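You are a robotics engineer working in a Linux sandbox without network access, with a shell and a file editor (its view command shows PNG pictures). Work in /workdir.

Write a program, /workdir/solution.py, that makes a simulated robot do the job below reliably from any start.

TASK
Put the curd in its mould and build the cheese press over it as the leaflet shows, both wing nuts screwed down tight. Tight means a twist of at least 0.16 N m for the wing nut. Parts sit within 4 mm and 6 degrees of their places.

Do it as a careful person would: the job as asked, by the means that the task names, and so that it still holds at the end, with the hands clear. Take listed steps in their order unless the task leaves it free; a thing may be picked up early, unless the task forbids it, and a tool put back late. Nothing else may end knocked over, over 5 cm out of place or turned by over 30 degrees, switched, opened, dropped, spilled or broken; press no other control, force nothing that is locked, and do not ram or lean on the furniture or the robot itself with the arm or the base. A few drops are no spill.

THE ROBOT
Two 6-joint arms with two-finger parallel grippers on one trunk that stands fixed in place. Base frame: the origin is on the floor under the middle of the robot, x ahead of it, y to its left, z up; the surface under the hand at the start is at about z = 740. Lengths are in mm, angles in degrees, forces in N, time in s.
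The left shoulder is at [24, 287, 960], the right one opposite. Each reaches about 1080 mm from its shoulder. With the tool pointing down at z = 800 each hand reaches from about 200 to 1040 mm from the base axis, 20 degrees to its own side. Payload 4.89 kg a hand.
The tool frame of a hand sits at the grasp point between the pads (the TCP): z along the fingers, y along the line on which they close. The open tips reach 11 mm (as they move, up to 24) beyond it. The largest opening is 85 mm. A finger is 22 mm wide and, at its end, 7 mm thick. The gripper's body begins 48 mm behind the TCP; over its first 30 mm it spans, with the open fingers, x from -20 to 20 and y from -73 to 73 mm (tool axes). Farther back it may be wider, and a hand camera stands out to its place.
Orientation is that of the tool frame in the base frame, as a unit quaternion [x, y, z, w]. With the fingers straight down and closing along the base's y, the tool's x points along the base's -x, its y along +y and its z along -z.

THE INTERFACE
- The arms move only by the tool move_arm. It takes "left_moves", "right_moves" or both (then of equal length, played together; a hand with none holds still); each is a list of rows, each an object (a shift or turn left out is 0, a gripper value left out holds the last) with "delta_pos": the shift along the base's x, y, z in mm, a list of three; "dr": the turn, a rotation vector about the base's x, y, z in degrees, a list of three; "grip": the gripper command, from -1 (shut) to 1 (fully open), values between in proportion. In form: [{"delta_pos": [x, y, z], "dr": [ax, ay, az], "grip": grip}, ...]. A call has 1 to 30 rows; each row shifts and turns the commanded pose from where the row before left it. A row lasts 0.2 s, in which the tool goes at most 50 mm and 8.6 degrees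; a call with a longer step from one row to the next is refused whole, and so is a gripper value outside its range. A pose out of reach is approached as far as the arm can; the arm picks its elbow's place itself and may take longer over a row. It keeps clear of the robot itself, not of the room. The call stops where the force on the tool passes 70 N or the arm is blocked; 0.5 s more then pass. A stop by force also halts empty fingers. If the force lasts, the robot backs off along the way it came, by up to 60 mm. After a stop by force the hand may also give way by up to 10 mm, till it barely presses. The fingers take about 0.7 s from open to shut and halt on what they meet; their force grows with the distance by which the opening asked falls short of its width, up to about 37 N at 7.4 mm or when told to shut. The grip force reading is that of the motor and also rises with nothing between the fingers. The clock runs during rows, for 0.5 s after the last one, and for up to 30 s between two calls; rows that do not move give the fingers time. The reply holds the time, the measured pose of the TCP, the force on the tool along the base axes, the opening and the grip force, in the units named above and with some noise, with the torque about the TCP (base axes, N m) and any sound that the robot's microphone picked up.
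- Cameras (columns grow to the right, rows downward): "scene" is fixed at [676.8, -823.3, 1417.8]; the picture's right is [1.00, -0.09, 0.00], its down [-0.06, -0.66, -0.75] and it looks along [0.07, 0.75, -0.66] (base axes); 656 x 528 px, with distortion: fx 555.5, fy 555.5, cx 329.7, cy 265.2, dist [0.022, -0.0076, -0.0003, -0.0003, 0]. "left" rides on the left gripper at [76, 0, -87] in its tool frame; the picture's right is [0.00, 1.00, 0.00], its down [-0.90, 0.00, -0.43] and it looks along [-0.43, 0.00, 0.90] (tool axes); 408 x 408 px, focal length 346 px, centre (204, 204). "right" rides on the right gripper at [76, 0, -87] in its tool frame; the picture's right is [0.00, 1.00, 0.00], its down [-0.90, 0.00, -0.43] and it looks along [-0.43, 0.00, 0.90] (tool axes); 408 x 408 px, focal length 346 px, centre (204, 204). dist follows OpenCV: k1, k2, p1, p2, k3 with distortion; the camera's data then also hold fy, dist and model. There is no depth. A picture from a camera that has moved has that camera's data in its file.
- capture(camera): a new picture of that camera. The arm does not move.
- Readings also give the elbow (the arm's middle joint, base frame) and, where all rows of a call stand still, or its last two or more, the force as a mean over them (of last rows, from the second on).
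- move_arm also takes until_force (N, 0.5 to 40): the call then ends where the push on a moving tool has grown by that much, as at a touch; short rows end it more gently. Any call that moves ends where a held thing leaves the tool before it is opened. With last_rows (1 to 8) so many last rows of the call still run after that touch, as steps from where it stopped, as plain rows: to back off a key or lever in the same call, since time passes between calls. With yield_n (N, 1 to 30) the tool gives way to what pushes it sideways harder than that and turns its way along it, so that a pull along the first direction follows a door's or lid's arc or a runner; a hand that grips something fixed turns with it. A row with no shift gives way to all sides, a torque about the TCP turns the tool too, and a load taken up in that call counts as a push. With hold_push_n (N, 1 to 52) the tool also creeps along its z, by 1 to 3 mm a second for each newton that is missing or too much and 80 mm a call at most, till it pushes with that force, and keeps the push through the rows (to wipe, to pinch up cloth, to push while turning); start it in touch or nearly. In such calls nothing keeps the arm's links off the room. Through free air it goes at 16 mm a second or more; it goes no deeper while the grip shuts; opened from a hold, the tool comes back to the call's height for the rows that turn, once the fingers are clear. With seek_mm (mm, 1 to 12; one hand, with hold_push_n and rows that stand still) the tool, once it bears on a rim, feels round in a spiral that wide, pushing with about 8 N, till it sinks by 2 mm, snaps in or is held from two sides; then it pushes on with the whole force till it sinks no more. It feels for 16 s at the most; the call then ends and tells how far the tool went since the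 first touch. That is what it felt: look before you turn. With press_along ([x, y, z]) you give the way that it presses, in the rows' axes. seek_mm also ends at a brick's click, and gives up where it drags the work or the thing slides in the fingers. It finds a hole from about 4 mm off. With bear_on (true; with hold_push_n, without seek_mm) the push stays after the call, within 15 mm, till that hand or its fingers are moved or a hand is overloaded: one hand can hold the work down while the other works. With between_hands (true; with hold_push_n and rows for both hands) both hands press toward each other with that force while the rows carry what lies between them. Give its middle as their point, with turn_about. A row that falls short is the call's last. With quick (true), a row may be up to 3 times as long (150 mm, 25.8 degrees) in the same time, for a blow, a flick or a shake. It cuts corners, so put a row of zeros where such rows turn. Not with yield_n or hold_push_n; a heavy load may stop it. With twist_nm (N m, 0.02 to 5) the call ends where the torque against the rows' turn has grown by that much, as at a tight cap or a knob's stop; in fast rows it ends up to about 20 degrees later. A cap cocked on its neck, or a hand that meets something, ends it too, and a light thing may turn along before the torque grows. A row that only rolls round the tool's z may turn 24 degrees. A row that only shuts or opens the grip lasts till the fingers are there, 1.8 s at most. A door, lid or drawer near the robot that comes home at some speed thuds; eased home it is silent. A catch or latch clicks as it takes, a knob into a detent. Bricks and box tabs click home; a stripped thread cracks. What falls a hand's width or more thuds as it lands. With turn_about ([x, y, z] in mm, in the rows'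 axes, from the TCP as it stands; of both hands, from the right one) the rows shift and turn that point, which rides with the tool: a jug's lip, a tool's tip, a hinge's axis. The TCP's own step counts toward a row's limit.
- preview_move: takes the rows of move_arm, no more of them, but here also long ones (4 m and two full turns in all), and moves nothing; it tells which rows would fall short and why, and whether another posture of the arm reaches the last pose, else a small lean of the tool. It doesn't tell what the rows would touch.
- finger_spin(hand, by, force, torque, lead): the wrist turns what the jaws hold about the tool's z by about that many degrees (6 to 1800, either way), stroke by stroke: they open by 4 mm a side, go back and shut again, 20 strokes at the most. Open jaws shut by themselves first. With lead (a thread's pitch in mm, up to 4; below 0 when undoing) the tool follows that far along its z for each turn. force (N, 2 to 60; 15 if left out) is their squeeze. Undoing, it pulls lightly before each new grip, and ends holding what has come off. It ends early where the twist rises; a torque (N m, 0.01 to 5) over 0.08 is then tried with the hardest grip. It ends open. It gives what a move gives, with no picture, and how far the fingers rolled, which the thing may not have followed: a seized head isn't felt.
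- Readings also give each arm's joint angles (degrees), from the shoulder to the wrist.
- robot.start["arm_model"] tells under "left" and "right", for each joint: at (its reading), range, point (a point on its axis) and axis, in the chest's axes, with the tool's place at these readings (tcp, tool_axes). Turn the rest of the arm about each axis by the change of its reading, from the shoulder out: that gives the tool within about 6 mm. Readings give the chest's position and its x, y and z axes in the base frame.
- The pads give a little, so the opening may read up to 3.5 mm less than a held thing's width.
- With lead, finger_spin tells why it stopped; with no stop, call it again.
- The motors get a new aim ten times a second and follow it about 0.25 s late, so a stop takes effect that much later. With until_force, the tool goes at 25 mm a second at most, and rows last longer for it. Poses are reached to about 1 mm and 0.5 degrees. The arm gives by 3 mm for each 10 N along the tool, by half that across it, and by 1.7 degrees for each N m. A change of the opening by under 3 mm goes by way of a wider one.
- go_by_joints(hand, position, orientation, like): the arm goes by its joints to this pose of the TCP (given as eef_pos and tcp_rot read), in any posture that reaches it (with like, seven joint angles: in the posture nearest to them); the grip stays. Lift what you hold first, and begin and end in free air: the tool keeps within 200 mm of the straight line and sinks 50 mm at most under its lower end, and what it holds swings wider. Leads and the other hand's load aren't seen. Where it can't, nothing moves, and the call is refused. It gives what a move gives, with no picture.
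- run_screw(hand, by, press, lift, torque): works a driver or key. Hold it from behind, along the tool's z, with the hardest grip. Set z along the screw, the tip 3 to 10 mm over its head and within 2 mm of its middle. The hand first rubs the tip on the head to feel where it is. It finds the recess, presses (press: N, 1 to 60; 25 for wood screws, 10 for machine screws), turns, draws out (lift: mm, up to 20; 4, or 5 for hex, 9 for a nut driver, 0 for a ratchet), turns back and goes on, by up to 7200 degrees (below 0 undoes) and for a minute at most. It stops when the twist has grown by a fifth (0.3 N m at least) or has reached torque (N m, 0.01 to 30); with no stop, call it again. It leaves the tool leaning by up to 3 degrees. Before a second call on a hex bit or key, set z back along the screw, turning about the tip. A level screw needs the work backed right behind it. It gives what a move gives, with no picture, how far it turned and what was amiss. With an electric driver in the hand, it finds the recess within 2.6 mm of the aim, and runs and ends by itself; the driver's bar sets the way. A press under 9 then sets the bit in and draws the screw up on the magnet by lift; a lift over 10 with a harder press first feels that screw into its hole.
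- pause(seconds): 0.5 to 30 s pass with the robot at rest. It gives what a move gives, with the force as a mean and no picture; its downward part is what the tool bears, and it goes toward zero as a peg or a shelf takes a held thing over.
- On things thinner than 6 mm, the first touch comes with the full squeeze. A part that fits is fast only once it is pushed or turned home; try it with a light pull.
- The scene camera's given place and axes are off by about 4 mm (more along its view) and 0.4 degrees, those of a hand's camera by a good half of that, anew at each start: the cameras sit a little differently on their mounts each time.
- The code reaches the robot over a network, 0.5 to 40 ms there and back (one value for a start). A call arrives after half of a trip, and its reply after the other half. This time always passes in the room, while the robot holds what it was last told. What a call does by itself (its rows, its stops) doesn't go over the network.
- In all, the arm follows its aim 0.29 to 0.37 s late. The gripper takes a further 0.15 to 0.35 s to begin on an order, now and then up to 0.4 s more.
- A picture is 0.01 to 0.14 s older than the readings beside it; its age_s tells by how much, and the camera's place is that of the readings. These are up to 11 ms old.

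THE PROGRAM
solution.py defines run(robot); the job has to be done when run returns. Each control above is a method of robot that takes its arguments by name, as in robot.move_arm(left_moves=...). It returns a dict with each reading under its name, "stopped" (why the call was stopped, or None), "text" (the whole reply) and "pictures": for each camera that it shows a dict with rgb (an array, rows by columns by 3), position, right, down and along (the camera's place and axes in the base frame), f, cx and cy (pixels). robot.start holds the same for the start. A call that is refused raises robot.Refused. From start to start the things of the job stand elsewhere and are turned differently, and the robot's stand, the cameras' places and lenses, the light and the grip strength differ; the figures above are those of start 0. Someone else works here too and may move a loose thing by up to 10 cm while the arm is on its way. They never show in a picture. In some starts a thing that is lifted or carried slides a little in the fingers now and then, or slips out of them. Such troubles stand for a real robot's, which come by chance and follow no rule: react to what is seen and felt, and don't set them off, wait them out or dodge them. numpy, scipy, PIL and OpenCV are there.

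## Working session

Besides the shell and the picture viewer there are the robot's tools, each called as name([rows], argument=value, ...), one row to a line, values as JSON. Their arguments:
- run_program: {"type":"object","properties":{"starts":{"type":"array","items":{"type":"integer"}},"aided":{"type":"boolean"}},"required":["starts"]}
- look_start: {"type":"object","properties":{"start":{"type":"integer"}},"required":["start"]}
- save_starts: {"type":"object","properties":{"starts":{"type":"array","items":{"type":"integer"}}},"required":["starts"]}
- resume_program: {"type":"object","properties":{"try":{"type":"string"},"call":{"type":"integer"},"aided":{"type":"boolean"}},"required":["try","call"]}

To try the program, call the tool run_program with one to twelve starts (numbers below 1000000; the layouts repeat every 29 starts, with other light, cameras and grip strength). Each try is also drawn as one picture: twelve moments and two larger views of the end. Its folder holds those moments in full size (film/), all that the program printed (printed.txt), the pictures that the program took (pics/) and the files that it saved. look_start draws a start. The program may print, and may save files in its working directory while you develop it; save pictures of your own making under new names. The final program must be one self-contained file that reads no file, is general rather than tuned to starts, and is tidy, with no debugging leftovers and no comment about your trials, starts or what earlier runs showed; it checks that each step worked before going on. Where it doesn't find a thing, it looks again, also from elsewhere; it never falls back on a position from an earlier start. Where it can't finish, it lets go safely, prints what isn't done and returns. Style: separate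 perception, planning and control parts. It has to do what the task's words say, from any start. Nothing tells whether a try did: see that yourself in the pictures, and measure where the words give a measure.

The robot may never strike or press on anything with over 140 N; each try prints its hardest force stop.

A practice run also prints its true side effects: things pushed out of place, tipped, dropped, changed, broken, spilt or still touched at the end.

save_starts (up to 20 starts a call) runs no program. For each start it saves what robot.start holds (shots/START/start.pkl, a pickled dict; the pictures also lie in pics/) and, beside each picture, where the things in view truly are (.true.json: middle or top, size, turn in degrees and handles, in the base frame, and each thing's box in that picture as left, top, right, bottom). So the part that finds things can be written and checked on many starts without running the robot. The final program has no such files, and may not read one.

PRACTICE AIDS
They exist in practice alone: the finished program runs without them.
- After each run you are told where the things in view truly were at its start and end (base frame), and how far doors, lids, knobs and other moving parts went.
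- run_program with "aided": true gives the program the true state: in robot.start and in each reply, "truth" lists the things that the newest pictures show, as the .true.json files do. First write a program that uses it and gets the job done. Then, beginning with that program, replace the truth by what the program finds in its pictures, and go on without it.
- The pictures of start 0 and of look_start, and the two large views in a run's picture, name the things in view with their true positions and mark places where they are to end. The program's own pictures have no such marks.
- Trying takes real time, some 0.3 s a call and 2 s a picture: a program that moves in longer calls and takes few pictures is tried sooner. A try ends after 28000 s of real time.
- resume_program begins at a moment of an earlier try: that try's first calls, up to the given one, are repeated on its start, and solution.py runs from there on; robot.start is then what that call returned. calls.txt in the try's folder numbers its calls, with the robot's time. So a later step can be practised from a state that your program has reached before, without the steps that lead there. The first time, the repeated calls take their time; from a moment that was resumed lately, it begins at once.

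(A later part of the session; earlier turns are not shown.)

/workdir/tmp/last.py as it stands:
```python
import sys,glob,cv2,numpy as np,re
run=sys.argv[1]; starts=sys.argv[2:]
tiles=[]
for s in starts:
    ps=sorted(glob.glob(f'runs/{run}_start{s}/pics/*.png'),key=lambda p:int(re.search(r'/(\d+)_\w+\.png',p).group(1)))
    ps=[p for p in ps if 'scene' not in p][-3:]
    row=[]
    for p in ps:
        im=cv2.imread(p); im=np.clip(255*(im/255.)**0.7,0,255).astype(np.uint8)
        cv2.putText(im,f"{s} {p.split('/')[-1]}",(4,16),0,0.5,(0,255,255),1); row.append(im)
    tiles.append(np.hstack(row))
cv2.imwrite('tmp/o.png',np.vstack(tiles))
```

View /workdir/tmp/o.png

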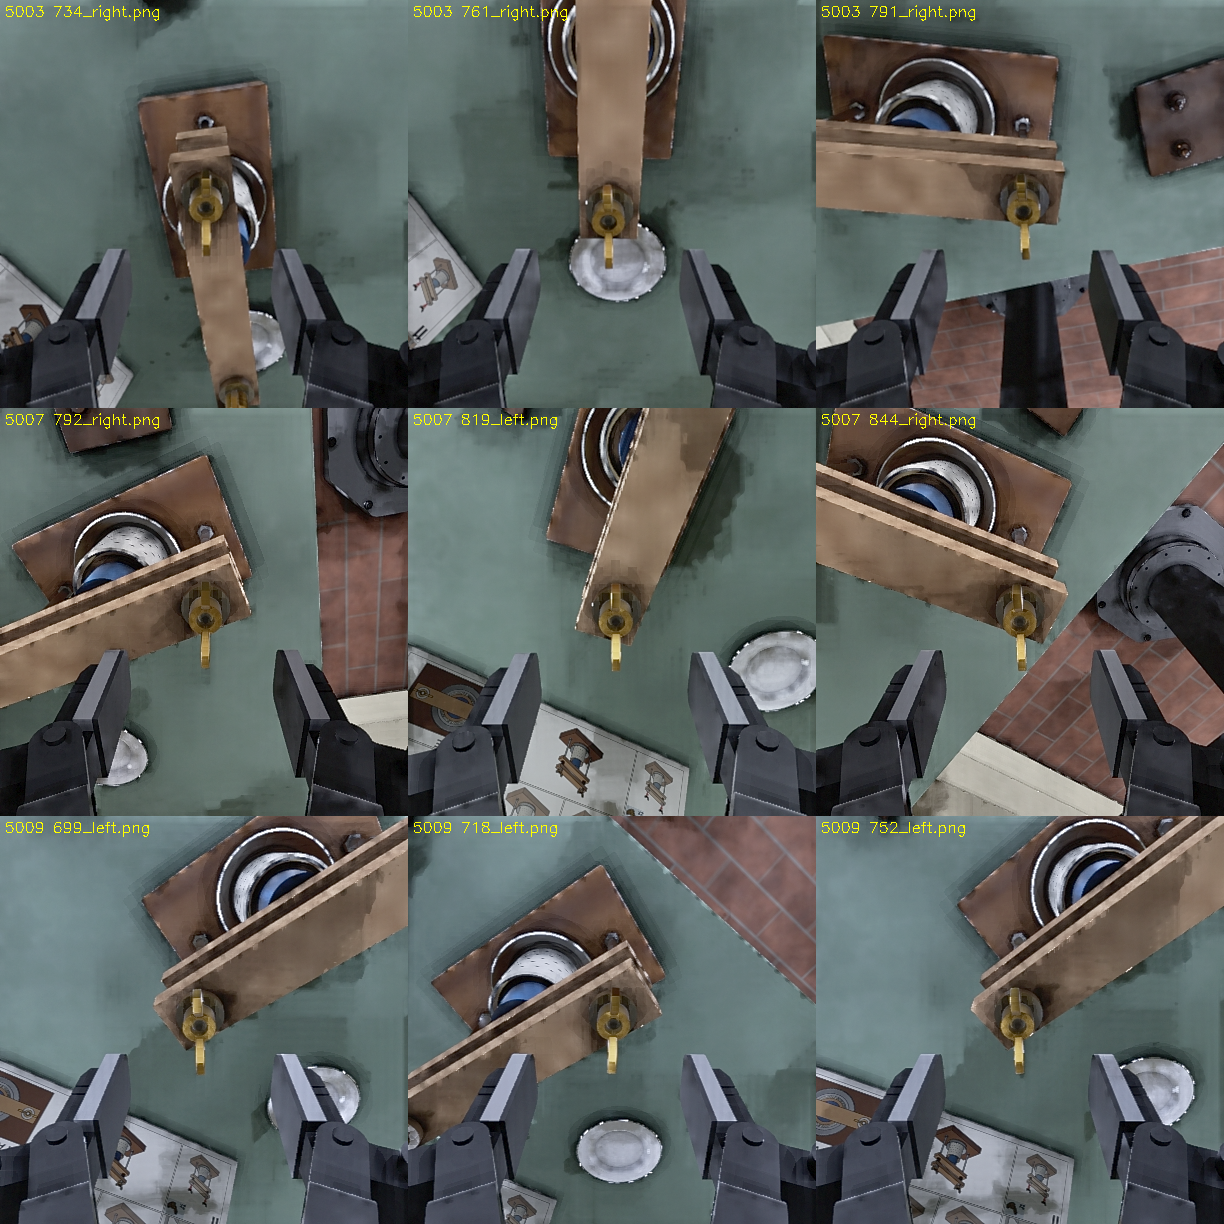

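run_program(starts=[5012,5013,5014,5015,5016,5017,5018,5019,5020,5021,5022,5023])

```text
start 5012: the program ran to its end; ended at 1191 s after 684 calls; force stops 0; side effects: none; picture: runs/030_start5012/film.png
truly, at the start (base frame, mm): press base middle [736.0, -60.0, 850.0], turned 39.0 degrees; whey pan middle [632.0, 144.0, 751.0], turned -96.0 degrees; cheese mould middle [509.0, 142.0, 777.0], turned -119.0 degrees; wrapped curd middle [843.0, 292.0, 767.0], turned -151.0 degrees; follower disc middle [635.0, 372.0, 756.0], turned 68.0 degrees; blue pusher middle [751.0, 273.0, 758.0], turned -66.0 degrees; press bar middle [752.0, -361.0, 748.0], turned -80.0 degrees; press spring middle [699.0, -209.0, 754.0], turned -116.0 degrees; thick washer middle [583.0, -307.0, 760.0], turned -89.0 degrees; press bar middle [852.0, -300.0, 748.0], turned -79.0 degrees; press spring middle [563.0, -93.0, 754.0], turned -103.0 degrees; thick washer middle [635.0, -306.0, 760.0], turned -89.0 degrees; wing nut middle [647.0, -457.0, 751.0], turned -143.0 degrees; wing nut middle [548.0, -153.0, 751.0], turned 105.0 degrees; curd saucer middle [770.0, 160.0, 748.0], turned -90.0 degrees; peg board middle [609.0, -307.0, 752.0], turned -89.0 degrees
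truly, at the end (base frame, mm): press base middle [736.0, -61.0, 850.0], turned 39.0 degrees; whey pan middle [736.0, -60.0, 785.0], turned -107.0 degrees; cheese mould middle [736.0, -61.0, 815.0], turned -118.0 degrees; follower disc middle [736.0, -60.0, 852.0], turned 31.0 degrees; blue pusher middle [735.0, -60.0, 866.0], turned -125.0 degrees; press bar middle [737.0, -60.0, 892.0], turned 39.0 degrees; thick washer middle [675.0, -109.0, 946.0], turned -86.0 degrees; press bar middle [737.0, -60.0, 936.0], turned 38.0 degrees; press spring middle [676.0, -109.0, 914.0], turned -105.0 degrees; thick washer middle [798.0, -12.0, 946.0], turned -86.0 degrees; wing nut middle [797.0, -12.0, 961.0], turned -1.0 degrees; wing nut middle [675.0, -109.0, 961.0], turned -71.0 degrees; peg board middle [609.0, -307.0, 752.0], turned -89.0 degrees
The pan is in its place.
The mould is in its place.
The curd is in its place.
The follower is in its place.
The pusher is in its place.
The bar is in its place.
The spring is in its place.
The spring is in its place.
The bar is in its place.
The washer is in its place.
The washer is in its place.
The wing nut is in its place.
The wing nut is in its place.
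A wing nut holds against 0.26 N m.
A wing nut holds against 0.26 N m.
A wing nut holds against 0.28 N m.
The press is built and tight.

start 5013: the program ran to its end; ended at 1274 s after 706 calls; force stops 0; side effects: none; picture: runs/030_start5013/film.png
truly, at the start (base frame, mm): press base middle [777.0, 60.0, 850.0], turned 114.0 degrees; whey pan middle [595.0, 282.0, 751.0], turned 174.0 degrees; cheese mould middle [722.0, 389.0, 777.0], turned 7.0 degrees; wrapped curd middle [882.0, 249.0, 767.0], turned 62.0 degrees; follower disc middle [841.0, 435.0, 756.0], turned -142.0 degrees; blue pusher middle [610.0, 395.0, 758.0], turned -62.0 degrees; press bar middle [864.0, -225.0, 748.0], turned 100.0 degrees; press spring middle [728.0, -240.0, 754.0], turned -65.0 degrees; thick washer middle [599.0, -220.0, 760.0], turned -90.0 degrees; press bar middle [770.0, -209.0, 748.0], turned -86.0 degrees; press spring middle [634.0, -107.0, 754.0], turned -145.0 degrees; thick washer middle [651.0, -220.0, 760.0], turned -90.0 degrees; wing nut middle [591.0, -360.0, 751.0], turned -27.0 degrees; wing nut middle [546.0, -188.0, 751.0], turned 154.0 degrees; curd saucer middle [770.0, 260.0, 748.0], turned -90.0 degrees; peg board middle [625.0, -220.0, 752.0], turned -90.0 degrees
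truly, at the end (base frame, mm): press base middle [776.0, 60.0, 850.0], turned 114.0 degrees; whey pan middle [777.0, 59.0, 785.0], turned 127.0 degrees; cheese mould middle [776.0, 60.0, 815.0], turned -16.0 degrees; follower disc middle [775.0, 59.0, 852.0], turned -166.0 degrees; blue pusher middle [776.0, 59.0, 866.0], turned -92.0 degrees; press bar middle [776.0, 59.0, 936.0], turned -66.0 degrees; thick washer middle [808.0, -12.0, 946.0], turned -92.0 degrees; press bar middle [777.0, 59.0, 892.0], turned -66.0 degrees; thick washer middle [745.0, 131.0, 946.0], turned -124.0 degrees; wing nut middle [808.0, -12.0, 961.0], turned 166.0 degrees; wing nut middle [745.0, 131.0, 961.0], turned -56.0 degrees
The pan is in its place.
The mould is in its place.
The curd is in its place.
The follower is in its place.
The pusher is in its place.
The bar is in its place.
The spring is in its place.
The spring is in its place.
The bar is in its place.
The washer is in its place.
The washer is in its place.
The wing nut is in its place.
The wing nut is in its place.
A wing nut holds against 0.29 N m.
A wing nut holds against 0.27 N m.
A wing nut holds against 0.29 N m.
The press is built and tight.

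start 5014: the program ran to its end; ended at 1379 s after 740 calls; force stops 0; side effects: none; picture: runs/030_start5014/film.png
truly, at the start (base frame, mm): press base middle [690.0, 88.0, 850.0], turned 8.0 degrees; whey pan middle [592.0, 288.0, 751.0], turned 178.0 degrees; cheese mould middle [688.0, 443.0, 777.0], turned -72.0 degrees; wrapped curd middle [874.0, 230.0, 767.0], turned -3.0 degrees; follower disc middle [646.0, 566.0, 756.0], turned 20.0 degrees; blue pusher middle [512.0, 118.0, 758.0], turned -128.0 degrees; press bar middle [833.0, -240.0, 748.0], turned -76.0 degrees; press spring middle [518.0, -142.0, 754.0], turned -152.0 degrees; thick washer middle [614.0, -204.0, 760.0], turned -87.0 degrees; press bar middle [864.0, 46.0, 748.0], turned -87.0 degrees; press spring middle [836.0, -132.0, 748.0], turned 124.0 degrees; thick washer middle [665.0, -201.0, 760.0], turned -87.0 degrees; wing nut middle [783.0, -59.0, 751.0], turned -84.0 degrees; wing nut middle [541.0, -268.0, 751.0], turned 60.0 degrees; peg board middle [639.0, -202.0, 752.0], turned -87.0 degrees; curd saucer middle [770.0, 260.0, 748.0], turned -90.0 degrees
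truly, at the end (base frame, mm): press base middle [690.0, 88.0, 850.0], turned 8.0 degrees; whey pan middle [689.0, 88.0, 785.0], turned 157.0 degrees; cheese mould middle [689.0, 88.0, 815.0], turned -104.0 degrees; follower disc middle [689.0, 89.0, 852.0], turned -31.0 degrees; blue pusher middle [689.0, 89.0, 866.0], turned -135.0 degrees; press bar middle [689.0, 88.0, 892.0], turned 8.0 degrees; press spring middle [612.0, 77.0, 914.0], turned -125.0 degrees; thick washer middle [612.0, 78.0, 946.0], turned -44.0 degrees; press bar middle [689.0, 88.0, 936.0], turned -172.0 degrees; thick washer middle [767.0, 98.0, 946.0], turned -79.0 degrees; wing nut middle [767.0, 98.0, 961.0], turned -33.0 degrees; wing nut middle [612.0, 77.0, 961.0], turned -176.0 degrees
The pan is in its place.
The mould is in its place.
The curd is in its place.
The follower is in its place.
The pusher is in its place.
The bar is in its place.
The spring is in its place.
The spring is in its place.
The bar is in its place.
The washer is in its place.
The washer is in its place.
The wing nut is in its place.
The wing nut is in its place.
A wing nut holds against 0.30 N m.
A wing nut holds against 0.26 N m.
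A wing nut holds against 0.29 N m.
The press is built and tight.

start 5015: the program ran to its end; ended at 1545 s after 841 calls; force stops 0; side effects: none; picture: runs/030_start5015/film.png
truly, at the start (base frame, mm): press base middle [782.0, -126.0, 850.0], turned -1.0 degrees; whey pan middle [974.0, -50.0, 751.0], turned -69.0 degrees; cheese mould middle [715.0, 69.0, 777.0], turned 54.0 degrees; wrapped curd middle [691.0, 234.0, 767.0], turned -179.0 degrees; follower disc middle [835.0, 12.0, 756.0], turned 76.0 degrees; blue pusher middle [732.0, 347.0, 758.0], turned 61.0 degrees; press bar middle [844.0, -516.0, 748.0], turned 13.0 degrees; press spring middle [869.0, -327.0, 754.0], turned 77.0 degrees; thick washer middle [738.0, -308.0, 760.0], turned -93.0 degrees; press bar middle [995.0, -365.0, 748.0], turned 117.0 degrees; press spring middle [896.0, -376.0, 754.0], turned -7.0 degrees; thick washer middle [790.0, -310.0, 760.0], turned -93.0 degrees; wing nut middle [676.0, -442.0, 751.0], turned 67.0 degrees; wing nut middle [1012.0, -204.0, 751.0], turned 8.0 degrees; peg board middle [764.0, -309.0, 752.0], turned -93.0 degrees
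truly, at the end (base frame, mm): press base middle [782.0, -126.0, 850.0], turned -1.0 degrees; blue pusher middle [782.0, -126.0, 866.0], turned 63.0 degrees
The pan is in its place.
The mould is in its place.
The curd has slipped from the fingers.
The curd is in its place.
The follower is in its place.
The pusher is in its place.
The bar is in its place.
The spring is in its place.
The spring is in its place.
The bar is in its place.
The washer is in its place.
The washer is in its place.
The wing nut has shifted in the fingers.
The wing nut is in its place.
The wing nut is in its place.
A wing nut holds against 0.26 N m.
A wing nut holds against 0.27 N m.
A wing nut holds against 0.28 N m.
The press is built and tight.

start 5016: the program ran to its end; ended at 1510 s after 815 calls; force stops 0; side effects: none; picture: runs/030_start5016/film.png
truly, at the start (base frame, mm): press base middle [805.0, 62.0, 850.0], turned -90.0 degrees; whey pan middle [661.0, 105.0, 751.0], turned 174.0 degrees; cheese mould middle [641.0, 299.0, 777.0], turned -155.0 degrees; wrapped curd middle [937.0, 66.0, 767.0], turned 107.0 degrees; follower disc middle [743.0, 242.0, 756.0], turned -10.0 degrees; blue pusher middle [666.0, 449.0, 758.0], turned 139.0 degrees; press bar middle [806.0, -223.0, 748.0], turned -90.0 degrees; press spring middle [866.0, -292.0, 754.0], turned 15.0 degrees; thick washer middle [683.0, -210.0, 760.0], turned -91.0 degrees; press bar middle [1007.0, -225.0, 748.0], turned 174.0 degrees; press spring middle [660.0, -36.0, 754.0], turned -98.0 degrees; thick washer middle [735.0, -211.0, 760.0], turned -91.0 degrees; wing nut middle [643.0, -335.0, 751.0], turned -172.0 degrees; wing nut middle [628.0, -113.0, 751.0], turned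 -101.0 degrees; peg board middle [709.0, -210.0, 752.0], turned -91.0 degrees
truly, at the end (base frame, mm): press base middle [805.0, 62.0, 850.0], turned -90.0 degrees; whey pan middle [805.0, 63.0, 785.0], turned -180.0 degrees; cheese mould middle [806.0, 63.0, 815.0], turned 167.0 degrees; follower disc middle [805.0, 63.0, 852.0], turned -20.0 degrees; blue pusher middle [805.0, 64.0, 866.0], turned 101.0 degrees; press bar middle [806.0, 62.0, 936.0], turned 90.0 degrees; press spring middle [806.0, 140.0, 914.0], turned 59.0 degrees; thick washer middle [805.0, 140.0, 946.0], turned -143.0 degrees; press bar middle [805.0, 61.0, 892.0], turned -90.0 degrees; press spring middle [805.0, -15.0, 914.0], turned -95.0 degrees; thick washer middle [805.0, -16.0, 946.0], turned -84.0 degrees; wing nut middle [805.0, -16.0, 961.0], turned -6.0 degrees; wing nut middle [805.0, 140.0, 961.0], turned 147.0 degrees
The pan is in its place.
The mould is in its place.
The curd is in its place.
The follower is in its place.
The pusher is in its place.
The bar is in its place.
The spring is in its place.
The spring is in its place.
The bar is in its place.
The washer is in its place.
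The washer is in its place.
The wing nut is in its place.
The wing nut is in its place.
A wing nut holds against 0.27 N m.
A wing nut holds against 0.28 N m.
A wing nut holds against 0.28 N m.
The press is built and tight.

start 5017: the program ran to its end; ended at 1318 s after 755 calls; force stops 0; side effects: none; picture: runs/030_start5017/film.png
truly, at the start (base frame, mm): press base middle [734.0, -45.0, 850.0], turned -90.0 degrees; whey pan middle [733.0, 191.0, 751.0], turned -78.0 degrees; cheese mould middle [639.0, 335.0, 777.0], turned 143.0 degrees; wrapped curd middle [621.0, 91.0, 767.0], turned 179.0 degrees; follower disc middle [888.0, 278.0, 756.0], turned 134.0 degrees; blue pusher middle [838.0, 365.0, 758.0], turned -139.0 degrees; press bar middle [865.0, -318.0, 748.0], turned -104.0 degrees; press spring middle [895.0, -57.0, 754.0], turned -61.0 degrees; thick washer middle [657.0, -363.0, 760.0], turned -67.0 degrees; press bar middle [915.0, -162.0, 748.0], turned -174.0 degrees; press spring middle [632.0, -182.0, 754.0], turned 28.0 degrees; thick washer middle [705.0, -342.0, 760.0], turned -67.0 degrees; wing nut middle [595.0, -344.0, 751.0], turned 7.0 degrees; wing nut middle [770.0, -456.0, 747.0], turned 16.0 degrees; peg board middle [681.0, -353.0, 752.0], turned -67.0 degrees; curd saucer middle [870.0, 160.0, 748.0], turned -90.0 degrees
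truly, at the end (base frame, mm): press base middle [734.0, -45.0, 850.0], turned -91.0 degrees; whey pan middle [735.0, -45.0, 785.0], turned -126.0 degrees; cheese mould middle [734.0, -45.0, 815.0], turned 102.0 degrees; wrapped curd middle [734.0, -45.0, 809.0], turned 169.0 degrees; follower disc middle [732.0, -44.0, 852.0], turned 106.0 degrees; blue pusher middle [733.0, -44.0, 866.0], turned -177.0 degrees; press bar middle [734.0, -46.0, 892.0], turned -91.0 degrees; thick washer middle [734.0, 33.0, 946.0], turned 31.0 degrees; press bar middle [733.0, -46.0, 936.0], turned -91.0 degrees; press spring middle [733.0, -123.0, 914.0], turned 32.0 degrees; thick washer middle [733.0, -123.0, 946.0], turned -35.0 degrees; wing nut middle [733.0, -123.0, 961.0], turned 159.0 degrees; wing nut middle [734.0, 33.0, 961.0], turned 136.0 degrees; peg board middle [681.0, -353.0, 752.0], turned -67.0 degrees
The pan is in its place.
The mould is in its place.
The curd is in its place.
The follower is in its place.
The pusher is in its place.
The bar is no longer where it was.
The bar is in its place.
The spring is in its place.
The spring is in its place.
The bar is in its place.
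The washer is in its place.
The washer is in its place.
The wing nut is in its place.
The wing nut is in its place.
A wing nut holds against 0.28 N m.
A wing nut holds against 0.27 N m.
A wing nut holds against 0.27 N m.
The press is built and tight.

start 5018: the program ran to its end; ended at 1489 s after 814 calls; force stops 0; side effects: none; picture: runs/030_start5018/film.png
truly, at the start (base frame, mm): press base middle [725.0, 108.0, 850.0], turned 85.0 degrees; whey pan middle [655.0, 286.0, 751.0], turned -89.0 degrees; cheese mould middle [676.0, 398.0, 777.0], turned -73.0 degrees; wrapped curd middle [965.0, 359.0, 767.0], turned 46.0 degrees; follower disc middle [797.0, 434.0, 756.0], turned -152.0 degrees; blue pusher middle [783.0, 557.0, 758.0], turned 42.0 degrees; press bar middle [976.0, -212.0, 748.0], turned 100.0 degrees; press spring middle [910.0, -239.0, 754.0], turned 174.0 degrees; thick washer middle [649.0, -152.0, 760.0], turned -73.0 degrees; press bar middle [687.0, -321.0, 748.0], turned -17.0 degrees; press spring middle [897.0, 21.0, 754.0], turned -137.0 degrees; thick washer middle [698.0, -136.0, 760.0], turned -73.0 degrees; wing nut middle [874.0, -159.0, 751.0], turned -147.0 degrees; wing nut middle [654.0, -191.0, 761.0], turned -150.0 degrees; peg board middle [673.0, -144.0, 752.0], turned -73.0 degrees; curd saucer middle [870.0, 310.0, 748.0], turned -90.0 degrees
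truly, at the end (base frame, mm): press base middle [725.0, 108.0, 850.0], turned 85.0 degrees; whey pan middle [725.0, 108.0, 785.0], turned -169.0 degrees; cheese mould middle [724.0, 109.0, 815.0], turned -118.0 degrees; follower disc middle [724.0, 108.0, 852.0], turned 179.0 degrees; blue pusher middle [724.0, 108.0, 866.0], turned 12.0 degrees; press bar middle [725.0, 109.0, 936.0], turned -96.0 degrees; press spring middle [718.0, 31.0, 914.0], turned -169.0 degrees; thick washer middle [732.0, 186.0, 946.0], turned -34.0 degrees; press bar middle [724.0, 108.0, 892.0], turned 85.0 degrees; thick washer middle [717.0, 30.0, 946.0], turned -30.0 degrees; wing nut middle [718.0, 30.0, 961.0], turned -2.0 degrees; wing nut middle [732.0, 185.0, 961.0], turned -38.0 degrees
The pan is in its place.
The mould is in its place.
The curd is no longer where it was.
The curd is in its place.
The follower is in its place.
The pusher is in its place.
The bar is in its place.
The spring is in its place.
The spring is in its place.
The bar is in its place.
The washer is in its place.
The washer is in its place.
The wing nut is in its place.
The wing nut is in its place.
A wing nut holds against 0.28 N m.
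A wing nut holds against 0.27 N m.
A wing nut holds against 0.29 N m.
The press is built and tight.

start 5019: the program ran to its end; ended at 1361 s after 739 calls; force stops 0; side effects: none; picture: runs/030_start5019/film.png
truly, at the start (base frame, mm): press base middle [706.0, 71.0, 850.0], turned 142.0 degrees; whey pan middle [708.0, 294.0, 751.0], turned 74.0 degrees; cheese mould middle [936.0, 181.0, 777.0], turned -88.0 degrees; wrapped curd middle [623.0, 487.0, 767.0], turned -31.0 degrees; follower disc middle [857.0, 445.0, 756.0], turned -121.0 degrees; blue pusher middle [885.0, 548.0, 758.0], turned -156.0 degrees; press bar middle [794.0, -176.0, 748.0], turned -91.0 degrees; press spring middle [919.0, -141.0, 754.0], turned 0.0 degrees; thick washer middle [657.0, -161.0, 760.0], turned -108.0 degrees; press bar middle [905.0, -46.0, 748.0], turned 81.0 degrees; press spring middle [872.0, -220.0, 754.0], turned 135.0 degrees; thick washer middle [706.0, -177.0, 760.0], turned -108.0 degrees; wing nut middle [819.0, -273.0, 751.0], turned -73.0 degrees; wing nut middle [954.0, -101.0, 751.0], turned -167.0 degrees; peg board middle [681.0, -169.0, 752.0], turned -108.0 degrees; curd saucer middle [870.0, 310.0, 748.0], turned -90.0 degrees
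truly, at the end (base frame, mm): press base middle [706.0, 73.0, 850.0], turned 142.0 degrees; whey pan middle [706.0, 73.0, 785.0], turned 58.0 degrees; cheese mould middle [706.0, 72.0, 815.0], turned -88.0 degrees; follower disc middle [706.0, 72.0, 852.0], turned -132.0 degrees; blue pusher middle [706.0, 73.0, 866.0], turned 172.0 degrees; press bar middle [707.0, 73.0, 892.0], turned 142.0 degrees; press spring middle [645.0, 120.0, 914.0], turned 55.0 degrees; thick washer middle [768.0, 25.0, 946.0], turned -30.0 degrees; press bar middle [707.0, 72.0, 936.0], turned -38.0 degrees; press spring middle [768.0, 24.0, 914.0], turned 163.0 degrees; thick washer middle [644.0, 121.0, 946.0], turned -44.0 degrees; wing nut middle [768.0, 25.0, 961.0], turned 155.0 degrees; wing nut middle [644.0, 120.0, 961.0], turned 1.0 degrees
The pan is in its place.
The mould is in its place.
The curd is in its place.
The follower is in its place.
The pusher is in its place.
The bar is in its place.
The spring is in its place.
The spring is in its place.
The bar is in its place.
The washer is in its place.
The washer is in its place.
The wing nut is in its place.
The wing nut has shifted in the fingers.
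The wing nut is in its place.
A wing nut holds against 0.26 N m.
A wing nut holds against 0.25 N m.
A wing nut holds against 0.27 N m.
The press is built and tight.

start 5020: the program ran to its end; ended at 1567 s after 859 calls; force stops 0; side effects: none; picture: runs/030_start5020/film.png
truly, at the start (base frame, mm): press base middle [725.0, 48.0, 850.0], turned 0.0 degrees; whey pan middle [672.0, 268.0, 751.0], turned -107.0 degrees; cheese mould middle [744.0, 386.0, 777.0], turned -180.0 degrees; wrapped curd middle [871.0, -72.0, 767.0], turned -155.0 degrees; follower disc middle [894.0, 377.0, 756.0], turned -8.0 degrees; blue pusher middle [887.0, 541.0, 758.0], turned -31.0 degrees; press bar middle [819.0, -337.0, 748.0], turned 101.0 degrees; press spring middle [927.0, -296.0, 770.0], turned 52.0 degrees; thick washer middle [653.0, -267.0, 760.0], turned -61.0 degrees; press bar middle [919.0, -294.0, 748.0], turned -81.0 degrees; press spring middle [624.0, -55.0, 754.0], turned 124.0 degrees; thick washer middle [699.0, -241.0, 760.0], turned -61.0 degrees; wing nut middle [839.0, -264.0, 753.0], turned -175.0 degrees; wing nut middle [999.0, -177.0, 751.0], turned 113.0 degrees; peg board middle [676.0, -254.0, 752.0], turned -61.0 degrees; curd saucer middle [870.0, 260.0, 748.0], turned -90.0 degrees
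truly, at the end (base frame, mm): press base middle [725.0, 47.0, 850.0], turned 0.0 degrees; whey pan middle [726.0, 47.0, 785.0], turned -129.0 degrees; cheese mould middle [725.0, 48.0, 815.0], turned 140.0 degrees; follower disc middle [725.0, 48.0, 852.0], turned -41.0 degrees; blue pusher middle [725.0, 48.0, 866.0], turned -58.0 degrees; press bar middle [725.0, 48.0, 892.0], turned -179.0 degrees; press spring middle [802.0, 48.0, 914.0], turned 69.0 degrees; thick washer middle [647.0, 47.0, 946.0], turned -23.0 degrees; press bar middle [726.0, 48.0, 936.0], turned 0.0 degrees; press spring middle [648.0, 47.0, 914.0], turned 133.0 degrees; thick washer middle [803.0, 48.0, 946.0], turned 59.0 degrees; wing nut middle [647.0, 47.0, 961.0], turned 2.0 degrees; wing nut middle [803.0, 48.0, 961.0], turned -52.0 degrees
The pan is in its place.
The mould is in its place.
The curd is in its place.
The follower is in its place.
The pusher has slipped from the fingers.
The pusher is in its place.
The bar is in its place.
The spring is in its place.
The spring is in its place.
The bar is in its place.
The washer is in its place.
The washer is in its place.
The wing nut is in its place.
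The wing nut is in its place.
A wing nut holds against 0.28 N m.
A wing nut holds against 0.28 N m.
A wing nut holds against 0.28 N m.
The press is built and tight.

start 5021: the program ran to its end; ended at 1359 s after 739 calls; force stops 0; side effects: none; picture: runs/030_start5021/film.png
truly, at the start (base frame, mm): press base middle [728.0, 45.0, 850.0], turned -86.0 degrees; whey pan middle [796.0, 425.0, 751.0], turned -164.0 degrees; cheese mould middle [632.0, 232.0, 777.0], turned -126.0 degrees; wrapped curd middle [889.0, 81.0, 767.0], turned 53.0 degrees; follower disc middle [604.0, 508.0, 756.0], turned 142.0 degrees; blue pusher middle [691.0, 384.0, 758.0], turned -95.0 degrees; press bar middle [775.0, -212.0, 748.0], turned -115.0 degrees; thick washer middle [569.0, -199.0, 760.0], turned -101.0 degrees; press bar middle [804.0, -387.0, 748.0], turned 161.0 degrees; press spring middle [617.0, 122.0, 754.0], turned 145.0 degrees; thick washer middle [620.0, -209.0, 760.0], turned -101.0 degrees; wing nut middle [900.0, -304.0, 751.0], turned -154.0 degrees; wing nut middle [744.0, -265.0, 767.0], turned -47.0 degrees; peg board middle [594.0, -204.0, 752.0], turned -101.0 degrees; curd saucer middle [820.0, 260.0, 748.0], turned -90.0 degrees
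truly, at the end (base frame, mm): press base middle [728.0, 45.0, 850.0], turned -86.0 degrees; whey pan middle [728.0, 43.0, 785.0], turned 133.0 degrees; cheese mould middle [727.0, 41.0, 815.0], turned -141.0 degrees; wrapped curd middle [726.0, 41.0, 809.0], turned 33.0 degrees; follower disc middle [727.0, 43.0, 852.0], turned 104.0 degrees; blue pusher middle [727.0, 43.0, 866.0], turned -137.0 degrees; press bar middle [728.0, 44.0, 936.0], turned -86.0 degrees; press spring middle [722.0, 122.0, 914.0], turned 155.0 degrees; thick washer middle [734.0, -34.0, 946.0], turned -114.0 degrees; press bar middle [729.0, 44.0, 892.0], turned -86.0 degrees; press spring middle [734.0, -34.0, 914.0], turned 141.0 degrees; thick washer middle [722.0, 123.0, 946.0], turned -125.0 degrees; wing nut middle [723.0, 122.0, 961.0], turned -36.0 degrees; wing nut middle [734.0, -33.0, 961.0], turned 129.0 degrees; peg board middle [594.0, -204.0, 752.0], turned -101.0 degrees
The pan is in its place.
The mould is in its place.
The curd is in its place.
The follower is in its place.
The pusher is in its place.
The bar is in its place.
The spring is in its place.
The spring is in its place.
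The bar is in its place.
The washer is in its place.
The washer is in its place.
The wing nut is in its place.
The wing nut is in its place.
A wing nut holds against 0.25 N m.
A wing nut holds against 0.27 N m.
A wing nut holds against 0.26 N m.
The press is built and tight.

start 5022: the program ran to its end; ended at 1419 s after 738 calls; force stops 0; side effects: none; picture: runs/030_start5022/film.png
truly, at the start (base frame, mm): press base middle [691.0, -70.0, 850.0], turned -12.0 degrees; whey pan middle [570.0, 279.0, 751.0], turned 55.0 degrees; cheese mould middle [752.0, 400.0, 777.0], turned -90.0 degrees; wrapped curd middle [797.0, 120.0, 767.0], turned -30.0 degrees; follower disc middle [613.0, 132.0, 756.0], turned -10.0 degrees; blue pusher middle [898.0, 452.0, 758.0], turned -39.0 degrees; press bar middle [770.0, -275.0, 748.0], turned -84.0 degrees; press spring middle [840.0, 37.0, 754.0], turned 77.0 degrees; thick washer middle [649.0, -270.0, 760.0], turned -90.0 degrees; press bar middle [858.0, -383.0, 748.0], turned -84.0 degrees; press spring middle [758.0, -402.0, 754.0], turned -151.0 degrees; thick washer middle [701.0, -270.0, 760.0], turned -90.0 degrees; wing nut middle [603.0, -235.0, 751.0], turned -101.0 degrees; wing nut middle [939.0, -109.0, 751.0], turned -135.0 degrees; peg board middle [675.0, -270.0, 752.0], turned -90.0 degrees; curd saucer middle [794.0, 209.0, 748.0], turned -116.0 degrees
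truly, at the end (base frame, mm): press base middle [691.0, -71.0, 850.0], turned -12.0 degrees; whey pan middle [692.0, -72.0, 785.0], turned 19.0 degrees; cheese mould middle [691.0, -70.0, 815.0], turned -148.0 degrees; follower disc middle [691.0, -71.0, 852.0], turned -43.0 degrees; blue pusher middle [691.0, -71.0, 866.0], turned -95.0 degrees; press bar middle [692.0, -71.0, 936.0], turned 168.0 degrees; press bar middle [692.0, -71.0, 892.0], turned -12.0 degrees; thick washer middle [616.0, -55.0, 946.0], turned 9.0 degrees; wing nut middle [615.0, -55.0, 961.0], turned -50.0 degrees; peg board middle [675.0, -270.0, 752.0], turned -90.0 degrees
The pan is in its place.
The mould is in its place.
The curd is in its place.
The follower is in its place.
The pusher is in its place.
The bar is in its place.
The spring is in its place.
The spring is in its place.
The bar is in its place.
The washer is in its place.
The washer is in its place.
The wing nut is in its place.
The wing nut is in its place.
A wing nut holds against 0.26 N m.
A wing nut holds against 0.26 N m.
A wing nut holds against 0.29 N m.
The press is built and tight.

start 5023: the program ran to its end; ended at 1594 s after 865 calls; force stops 0; side effects: none; picture: runs/030_start5023/film.png
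truly, at the start (base frame, mm): press base middle [811.0, -53.0, 850.0], turned -119.0 degrees; cheese mould middle [631.0, 119.0, 777.0], turned 129.0 degrees; wrapped curd middle [637.0, -148.0, 767.0], turned -85.0 degrees; follower disc middle [734.0, 199.0, 756.0], turned 162.0 degrees; blue pusher middle [857.0, 388.0, 758.0], turned 158.0 degrees; press bar middle [880.0, -323.0, 748.0], turned 124.0 degrees; press spring middle [676.0, 32.0, 754.0], turned 85.0 degrees; thick washer middle [701.0, -307.0, 760.0], turned -88.0 degrees; press bar middle [763.0, -507.0, 748.0], turned 32.0 degrees; press spring middle [646.0, -242.0, 754.0], turned -14.0 degrees; thick washer middle [753.0, -305.0, 760.0], turned -88.0 degrees; wing nut middle [880.0, -342.0, 767.0], turned 83.0 degrees; wing nut middle [945.0, -365.0, 751.0], turned 144.0 degrees; peg board middle [727.0, -306.0, 752.0], turned -88.0 degrees; curd saucer middle [870.0, 160.0, 748.0], turned -90.0 degrees
truly, at the end (base frame, mm): press base middle [771.0, -106.0, 850.0], turned -165.0 degrees; whey pan middle [770.0, -105.0, 785.0], turned -104.0 degrees; cheese mould middle [771.0, -106.0, 815.0], turned 115.0 degrees; follower disc middle [771.0, -105.0, 852.0], turned 137.0 degrees; blue pusher middle [771.0, -105.0, 866.0], turned 127.0 degrees; press bar middle [770.0, -105.0, 936.0], turned -166.0 degrees; press spring middle [846.0, -86.0, 914.0], turned 92.0 degrees; thick washer middle [846.0, -86.0, 946.0], turned -153.0 degrees; press bar middle [770.0, -105.0, 892.0], turned 14.0 degrees; press spring middle [695.0, -125.0, 914.0], turned 2.0 degrees; thick washer middle [695.0, -125.0, 946.0], turned -125.0 degrees; wing nut middle [846.0, -86.0, 961.0], turned -16.0 degrees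; wing nut middle [695.0, -125.0, 961.0], turned -6.0 degrees
The base did not sit right in the fingers.
The base did not sit right in the fingers.
The base did not sit right in the fingers.
The pan is no longer where it was.
The pan is in its place.
The mould is in its place.
The curd is in its place.
The follower is in its place.
The pusher is in its place.
The bar is in its place.
The spring is in its place.
The spring is in its place.
The bar is in its place.
The washer is in its place.
The washer is in its place.
The wing nut is in its place.
The wing nut is in its place.
A wing nut holds against 0.28 N m.
A wing nut holds against 0.26 N m.
A wing nut holds against 0.27 N m.
The press is built and tight.
```

```bash
cd /workdir && cmp solution.py tmp/final_A.py; python3 tmp/last.py 030 5015 5022 5021; ls runs/030_start5021/pics | tr '\n' ' ' | cut -c1-1500; cat tmp/q2.py
```

```text
000_left.json 000_left.png 000_right.json 000_right.png 000_scene.json 000_scene.png 005_left.json 005_left.png 009_left.json 009_left.png 012_left.json 012_left.png 016_left.json 016_left.png 021_right.json 021_right.png 025_right.json 025_right.png 028_right.json 028_right.png 032_right.json 032_right.png 038_left.json 038_left.png 042_left.json 042_left.png 046_left.json 046_left.png 052_right.json 052_right.png 056_right.json 056_right.png 060_right.json 060_right.png 064_right.json 064_right.png 068_right.json 068_right.png 072_right.json 072_right.png 079_left.json 079_left.png 083_left.json 083_left.png 086_left.json 086_left.png 091_right.json 091_right.png 095_right.json 095_right.png 098_right.json 098_right.png 103_right.json 103_right.png 107_right.json 107_right.png 110_right.json 110_right.png 115_left.json 115_left.png 119_left.json 119_left.png 127_left.json 127_left.png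 139_left.json 139_left.png 142_left.json 142_left.png 148_left.json 148_left.png 154_left.json 154_left.png 167_left.json 167_left.png 171_left.json 171_left.png 176_left.json 176_left.png 183_left.json 183_left.png 202_left.json 202_left.png 205_left.json 205_left.png 211_left.json 211_left.png 218_left.json 218_left.png 232_left.json 232_left.png 236_left.json 236_left.png 241_left.json 241_left.png 247_left.json 247_left.png 264_left.json 264_left.png 269_right.json 269_right.png 275_right.json 275_right.png 282_right.json 282_right.png 294_right.json 294_right.png 298_right.json 298_right.
import pickle,glob,sys,re,os
import numpy as np
np.set_printoptions(precision=1,suppress=True,linewidth=200)
S={'pan':'whey pan','mould':'cheese mould','curd':'wrapped curd','follower':'follower disc','pusher':'blue pusher'}
rows=[]
for d in sorted(sum([glob.glob(f'/workdir/runs/{r}_start*') for r in sys.argv[1:]],[])):
    if not os.path.exists(d+'/log.txt'): continue
    last=None;at={}
    for l in open(d+'/log.txt'):
        m=re.search(r'look v(\d+)',l)
        if m: last=int(m.group(1))
        m=re.search(r'## The (\w+) is in its place',l)
        if m and m.group(1) not in at: at[m.group(1)]=last
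    at['end']=last
    def tr(n,name):
        for k in range(n,n+4):
            if not os.path.exists(f'{d}/v{k:03d}.pkl'): break
            t=pickle.load(open(f'{d}/v{k:03d}.pkl','rb'))['truth'];b=[u for u in t if u['name']=='press base'];u=[u for u in t if u['name']==name]
            if b and u: return (np.array(u[0]['centre'])-b[0]['centre'])[:2]
        return np.array([np.nan]*2)
    if 'pusher' not in at: continue
    r=[tr(at['pan'],S['pan']),tr(at['mould'],S['mould']),tr(at['curd'],S['mould']),tr(at['curd'],S['curd']),tr(at['follower'],S['mould']),tr(at['follower'],S['follower']),tr(at['pusher'],S['pusher']),tr(at['end'],S['mould']),tr(at['end'],S['pusher'])]
    rows.append(r);print(os.path.basename(d).ljust(12),' | '.join('%3.0f %3.0f'%tuple(x) for x in r))
print('              pan     | mould   | m.after | curd    | m.foll  | foll    | push    | m.end   | p.end')
rows=np.array(rows);print('mean',np.nanmean(rows,0).ravel());print('std ',np.nanstd(rows,0).ravel())
```

View /workdir/tmp/o.png

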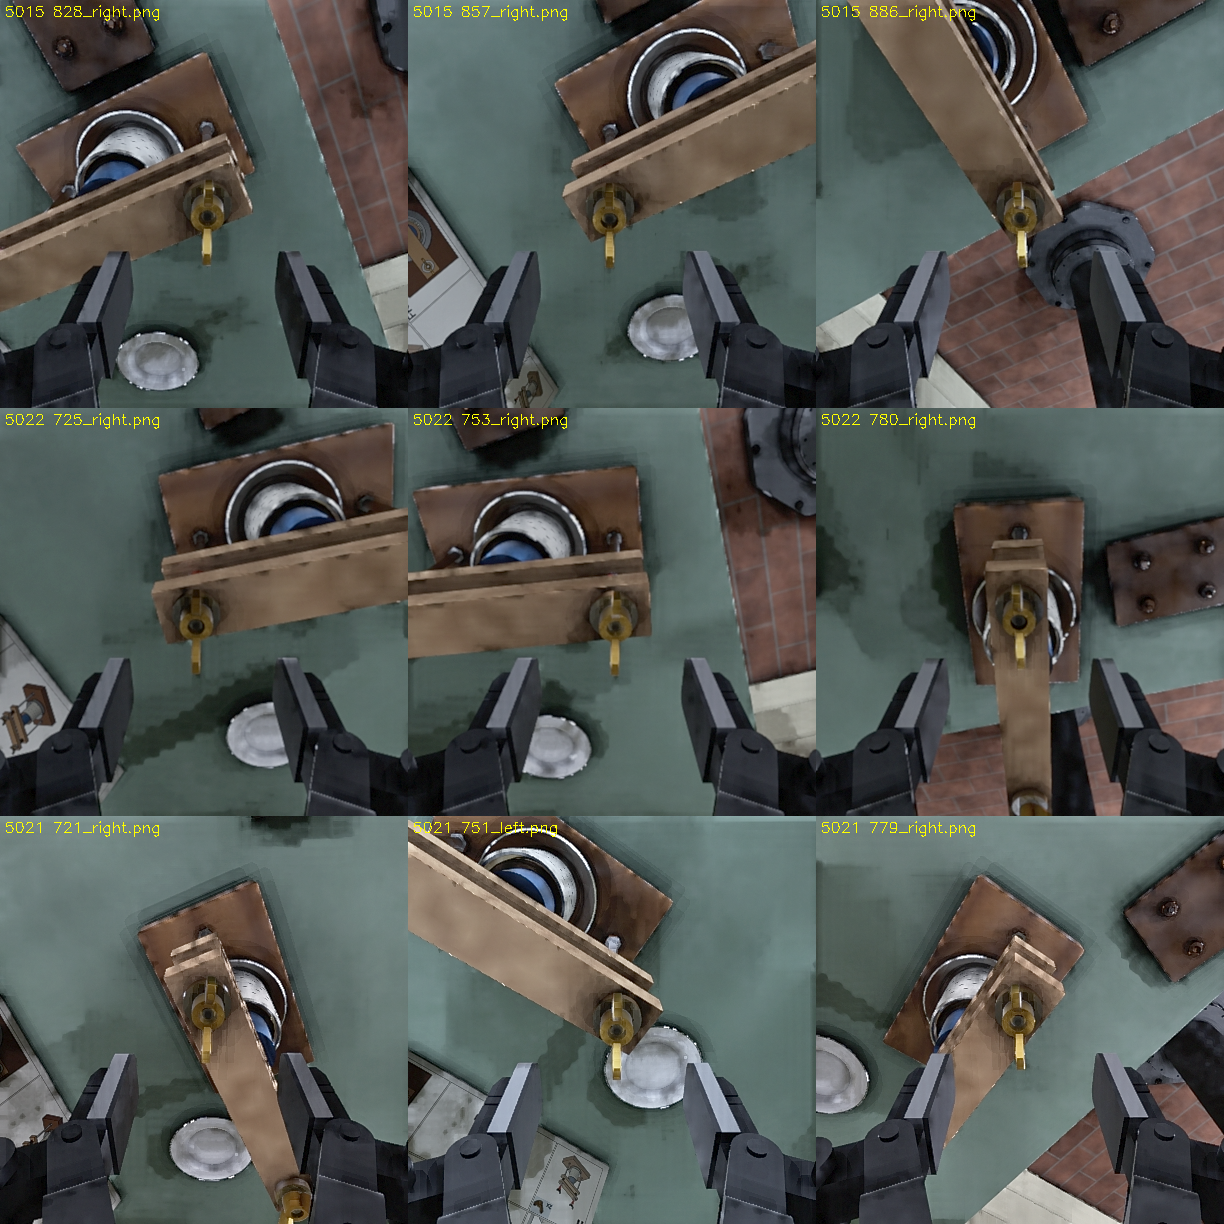

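```bash
cd /workdir && grep -o "DROP = [0-9.]*; NEAR = [0-9.]*" src/devtail.py && ./mk.sh dev
```

```text
DROP = 0.0; NEAR = 0.0
2339 solution.py
```

run_program(starts=[5021,5023,5007], aided=true)

```text
start 5021: the program ran to its end; ended at 1304 s after 713 calls; force stops 0; side effects: none; picture: runs/031_start5021/film.png
truly, at the start (base frame, mm): press base middle [728.0, 45.0, 850.0], turned -86.0 degrees; whey pan middle [796.0, 425.0, 751.0], turned -164.0 degrees; cheese mould middle [632.0, 232.0, 777.0], turned -126.0 degrees; wrapped curd middle [889.0, 81.0, 767.0], turned 53.0 degrees; follower disc middle [604.0, 508.0, 756.0], turned 142.0 degrees; blue pusher middle [691.0, 384.0, 758.0], turned -95.0 degrees; press bar middle [775.0, -212.0, 748.0], turned -115.0 degrees; thick washer middle [569.0, -199.0, 760.0], turned -101.0 degrees; press bar middle [804.0, -387.0, 748.0], turned 161.0 degrees; press spring middle [617.0, 122.0, 754.0], turned 145.0 degrees; thick washer middle [620.0, -209.0, 760.0], turned -101.0 degrees; wing nut middle [900.0, -304.0, 751.0], turned -154.0 degrees; wing nut middle [744.0, -265.0, 767.0], turned -47.0 degrees; peg board middle [594.0, -204.0, 752.0], turned -101.0 degrees; curd saucer middle [820.0, 260.0, 748.0], turned -90.0 degrees
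truly, at the end (base frame, mm): press base middle [728.0, 45.0, 850.0], turned -86.0 degrees; whey pan middle [728.0, 46.0, 785.0], turned 132.0 degrees; cheese mould middle [727.0, 45.0, 815.0], turned -149.0 degrees; follower disc middle [727.0, 45.0, 852.0], turned 100.0 degrees; blue pusher middle [727.0, 45.0, 866.0], turned -130.0 degrees; press bar middle [728.0, 45.0, 936.0], turned -86.0 degrees; thick washer middle [734.0, -33.0, 946.0], turned -109.0 degrees; press bar middle [728.0, 46.0, 892.0], turned -86.0 degrees; press spring middle [733.0, -32.0, 914.0], turned 142.0 degrees; thick washer middle [723.0, 123.0, 946.0], turned -137.0 degrees; wing nut middle [723.0, 123.0, 961.0], turned 0.0 degrees; wing nut middle [733.0, -33.0, 961.0], turned 128.0 degrees
A wing nut holds against 0.25 N m.
A wing nut holds against 0.28 N m.
A wing nut holds against 0.29 N m.
The press is built and tight.

start 5023: the program ran to its end; ended at 378 s after 185 calls; force stops 0; side effects: none; picture: runs/031_start5023/film.png
truly, at the start (base frame, mm): press base middle [811.0, -53.0, 850.0], turned -119.0 degrees; cheese mould middle [631.0, 119.0, 777.0], turned 129.0 degrees; wrapped curd middle [637.0, -148.0, 767.0], turned -85.0 degrees; follower disc middle [734.0, 199.0, 756.0], turned 162.0 degrees; blue pusher middle [857.0, 388.0, 758.0], turned 158.0 degrees; press bar middle [880.0, -323.0, 748.0], turned 124.0 degrees; press spring middle [676.0, 32.0, 754.0], turned 85.0 degrees; thick washer middle [701.0, -307.0, 760.0], turned -88.0 degrees; press bar middle [763.0, -507.0, 748.0], turned 32.0 degrees; press spring middle [646.0, -242.0, 754.0], turned -14.0 degrees; thick washer middle [753.0, -305.0, 760.0], turned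 -88.0 degrees; wing nut middle [880.0, -342.0, 767.0], turned 83.0 degrees; wing nut middle [945.0, -365.0, 751.0], turned 144.0 degrees; peg board middle [727.0, -306.0, 752.0], turned -88.0 degrees; curd saucer middle [870.0, 160.0, 748.0], turned -90.0 degrees
truly, at the end (base frame, mm): press base middle [800.0, -68.0, 850.0], turned -136.0 degrees; whey pan middle [733.0, 431.0, 751.0], turned -30.0 degrees; cheese mould middle [631.0, 119.0, 777.0], turned 129.0 degrees; wrapped curd middle [857.0, -589.0, 767.0], turned -126.0 degrees; follower disc middle [734.0, 199.0, 756.0], turned 162.0 degrees; blue pusher middle [857.0, 388.0, 758.0], turned 158.0 degrees; press bar middle [880.0, -323.0, 748.0], turned 124.0 degrees; press spring middle [676.0, 32.0, 754.0], turned 85.0 degrees; thick washer middle [701.0, -307.0, 760.0], turned -88.0 degrees; press bar middle [763.0, -507.0, 748.0], turned 32.0 degrees; press spring middle [646.0, -242.0, 754.0], turned -14.0 degrees; thick washer middle [753.0, -305.0, 760.0], turned -88.0 degrees; wing nut middle [880.0, -342.0, 767.0], turned 83.0 degrees; wing nut middle [945.0, -365.0, 751.0], turned 144.0 degrees
The base did not sit right in the fingers.
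The base did not sit right in the fingers.
The job has to stop: the base is out of reach.
Not done: fitting a pan, fitting a mould, fitting a curd, fitting a follower, fitting a pusher, fitting a bar, fitting a spring, fitting a spring, fitting a bar, fitting a washer, fitting a washer, fitting a wing nut, fitting a wing nut, tightening a wing nut, tightening a wing nut.

start 5007: the program ran to its end; ended at 1431 s after 790 calls; force stops 0; side effects: none; picture: runs/031_start5007/film.png
truly, at the start (base frame, mm): press base middle [647.0, 31.0, 850.0], turned 13.0 degrees; whey pan middle [796.0, 472.0, 751.0], turned 93.0 degrees; cheese mould middle [619.0, 266.0, 777.0], turned 4.0 degrees; wrapped curd middle [762.0, 191.0, 767.0], turned -147.0 degrees; follower disc middle [674.0, 511.0, 756.0], turned 16.0 degrees; blue pusher middle [537.0, 329.0, 758.0], turned -3.0 degrees; press bar middle [518.0, -201.0, 748.0], turned -102.0 degrees; press spring middle [794.0, -92.0, 754.0], turned 144.0 degrees; thick washer middle [612.0, -180.0, 760.0], turned -89.0 degrees; press bar middle [821.0, -214.0, 748.0], turned 166.0 degrees; press spring middle [712.0, -109.0, 748.0], turned 93.0 degrees; thick washer middle [664.0, -178.0, 760.0], turned -89.0 degrees; wing nut middle [723.0, -160.0, 748.0], turned -175.0 degrees; wing nut middle [563.0, -217.0, 747.0], turned 20.0 degrees; peg board middle [638.0, -179.0, 752.0], turned -89.0 degrees; curd saucer middle [770.0, 310.0, 748.0], turned -90.0 degrees
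truly, at the end (base frame, mm): press base middle [647.0, 31.0, 850.0], turned 12.0 degrees; whey pan middle [647.0, 30.0, 785.0], turned 35.0 degrees; cheese mould middle [646.0, 31.0, 815.0], turned -22.0 degrees; follower disc middle [646.0, 31.0, 852.0], turned -39.0 degrees; blue pusher middle [646.0, 31.0, 866.0], turned -37.0 degrees; press bar middle [647.0, 31.0, 892.0], turned 13.0 degrees; thick washer middle [724.0, 48.0, 946.0], turned -83.0 degrees; press bar middle [648.0, 31.0, 936.0], turned -168.0 degrees; wing nut middle [723.0, 47.0, 961.0], turned 146.0 degrees
A wing nut holds against 0.25 N m.
A wing nut holds against 0.25 N m.
A wing nut holds against 0.25 N m.
The press is built and tight.
```

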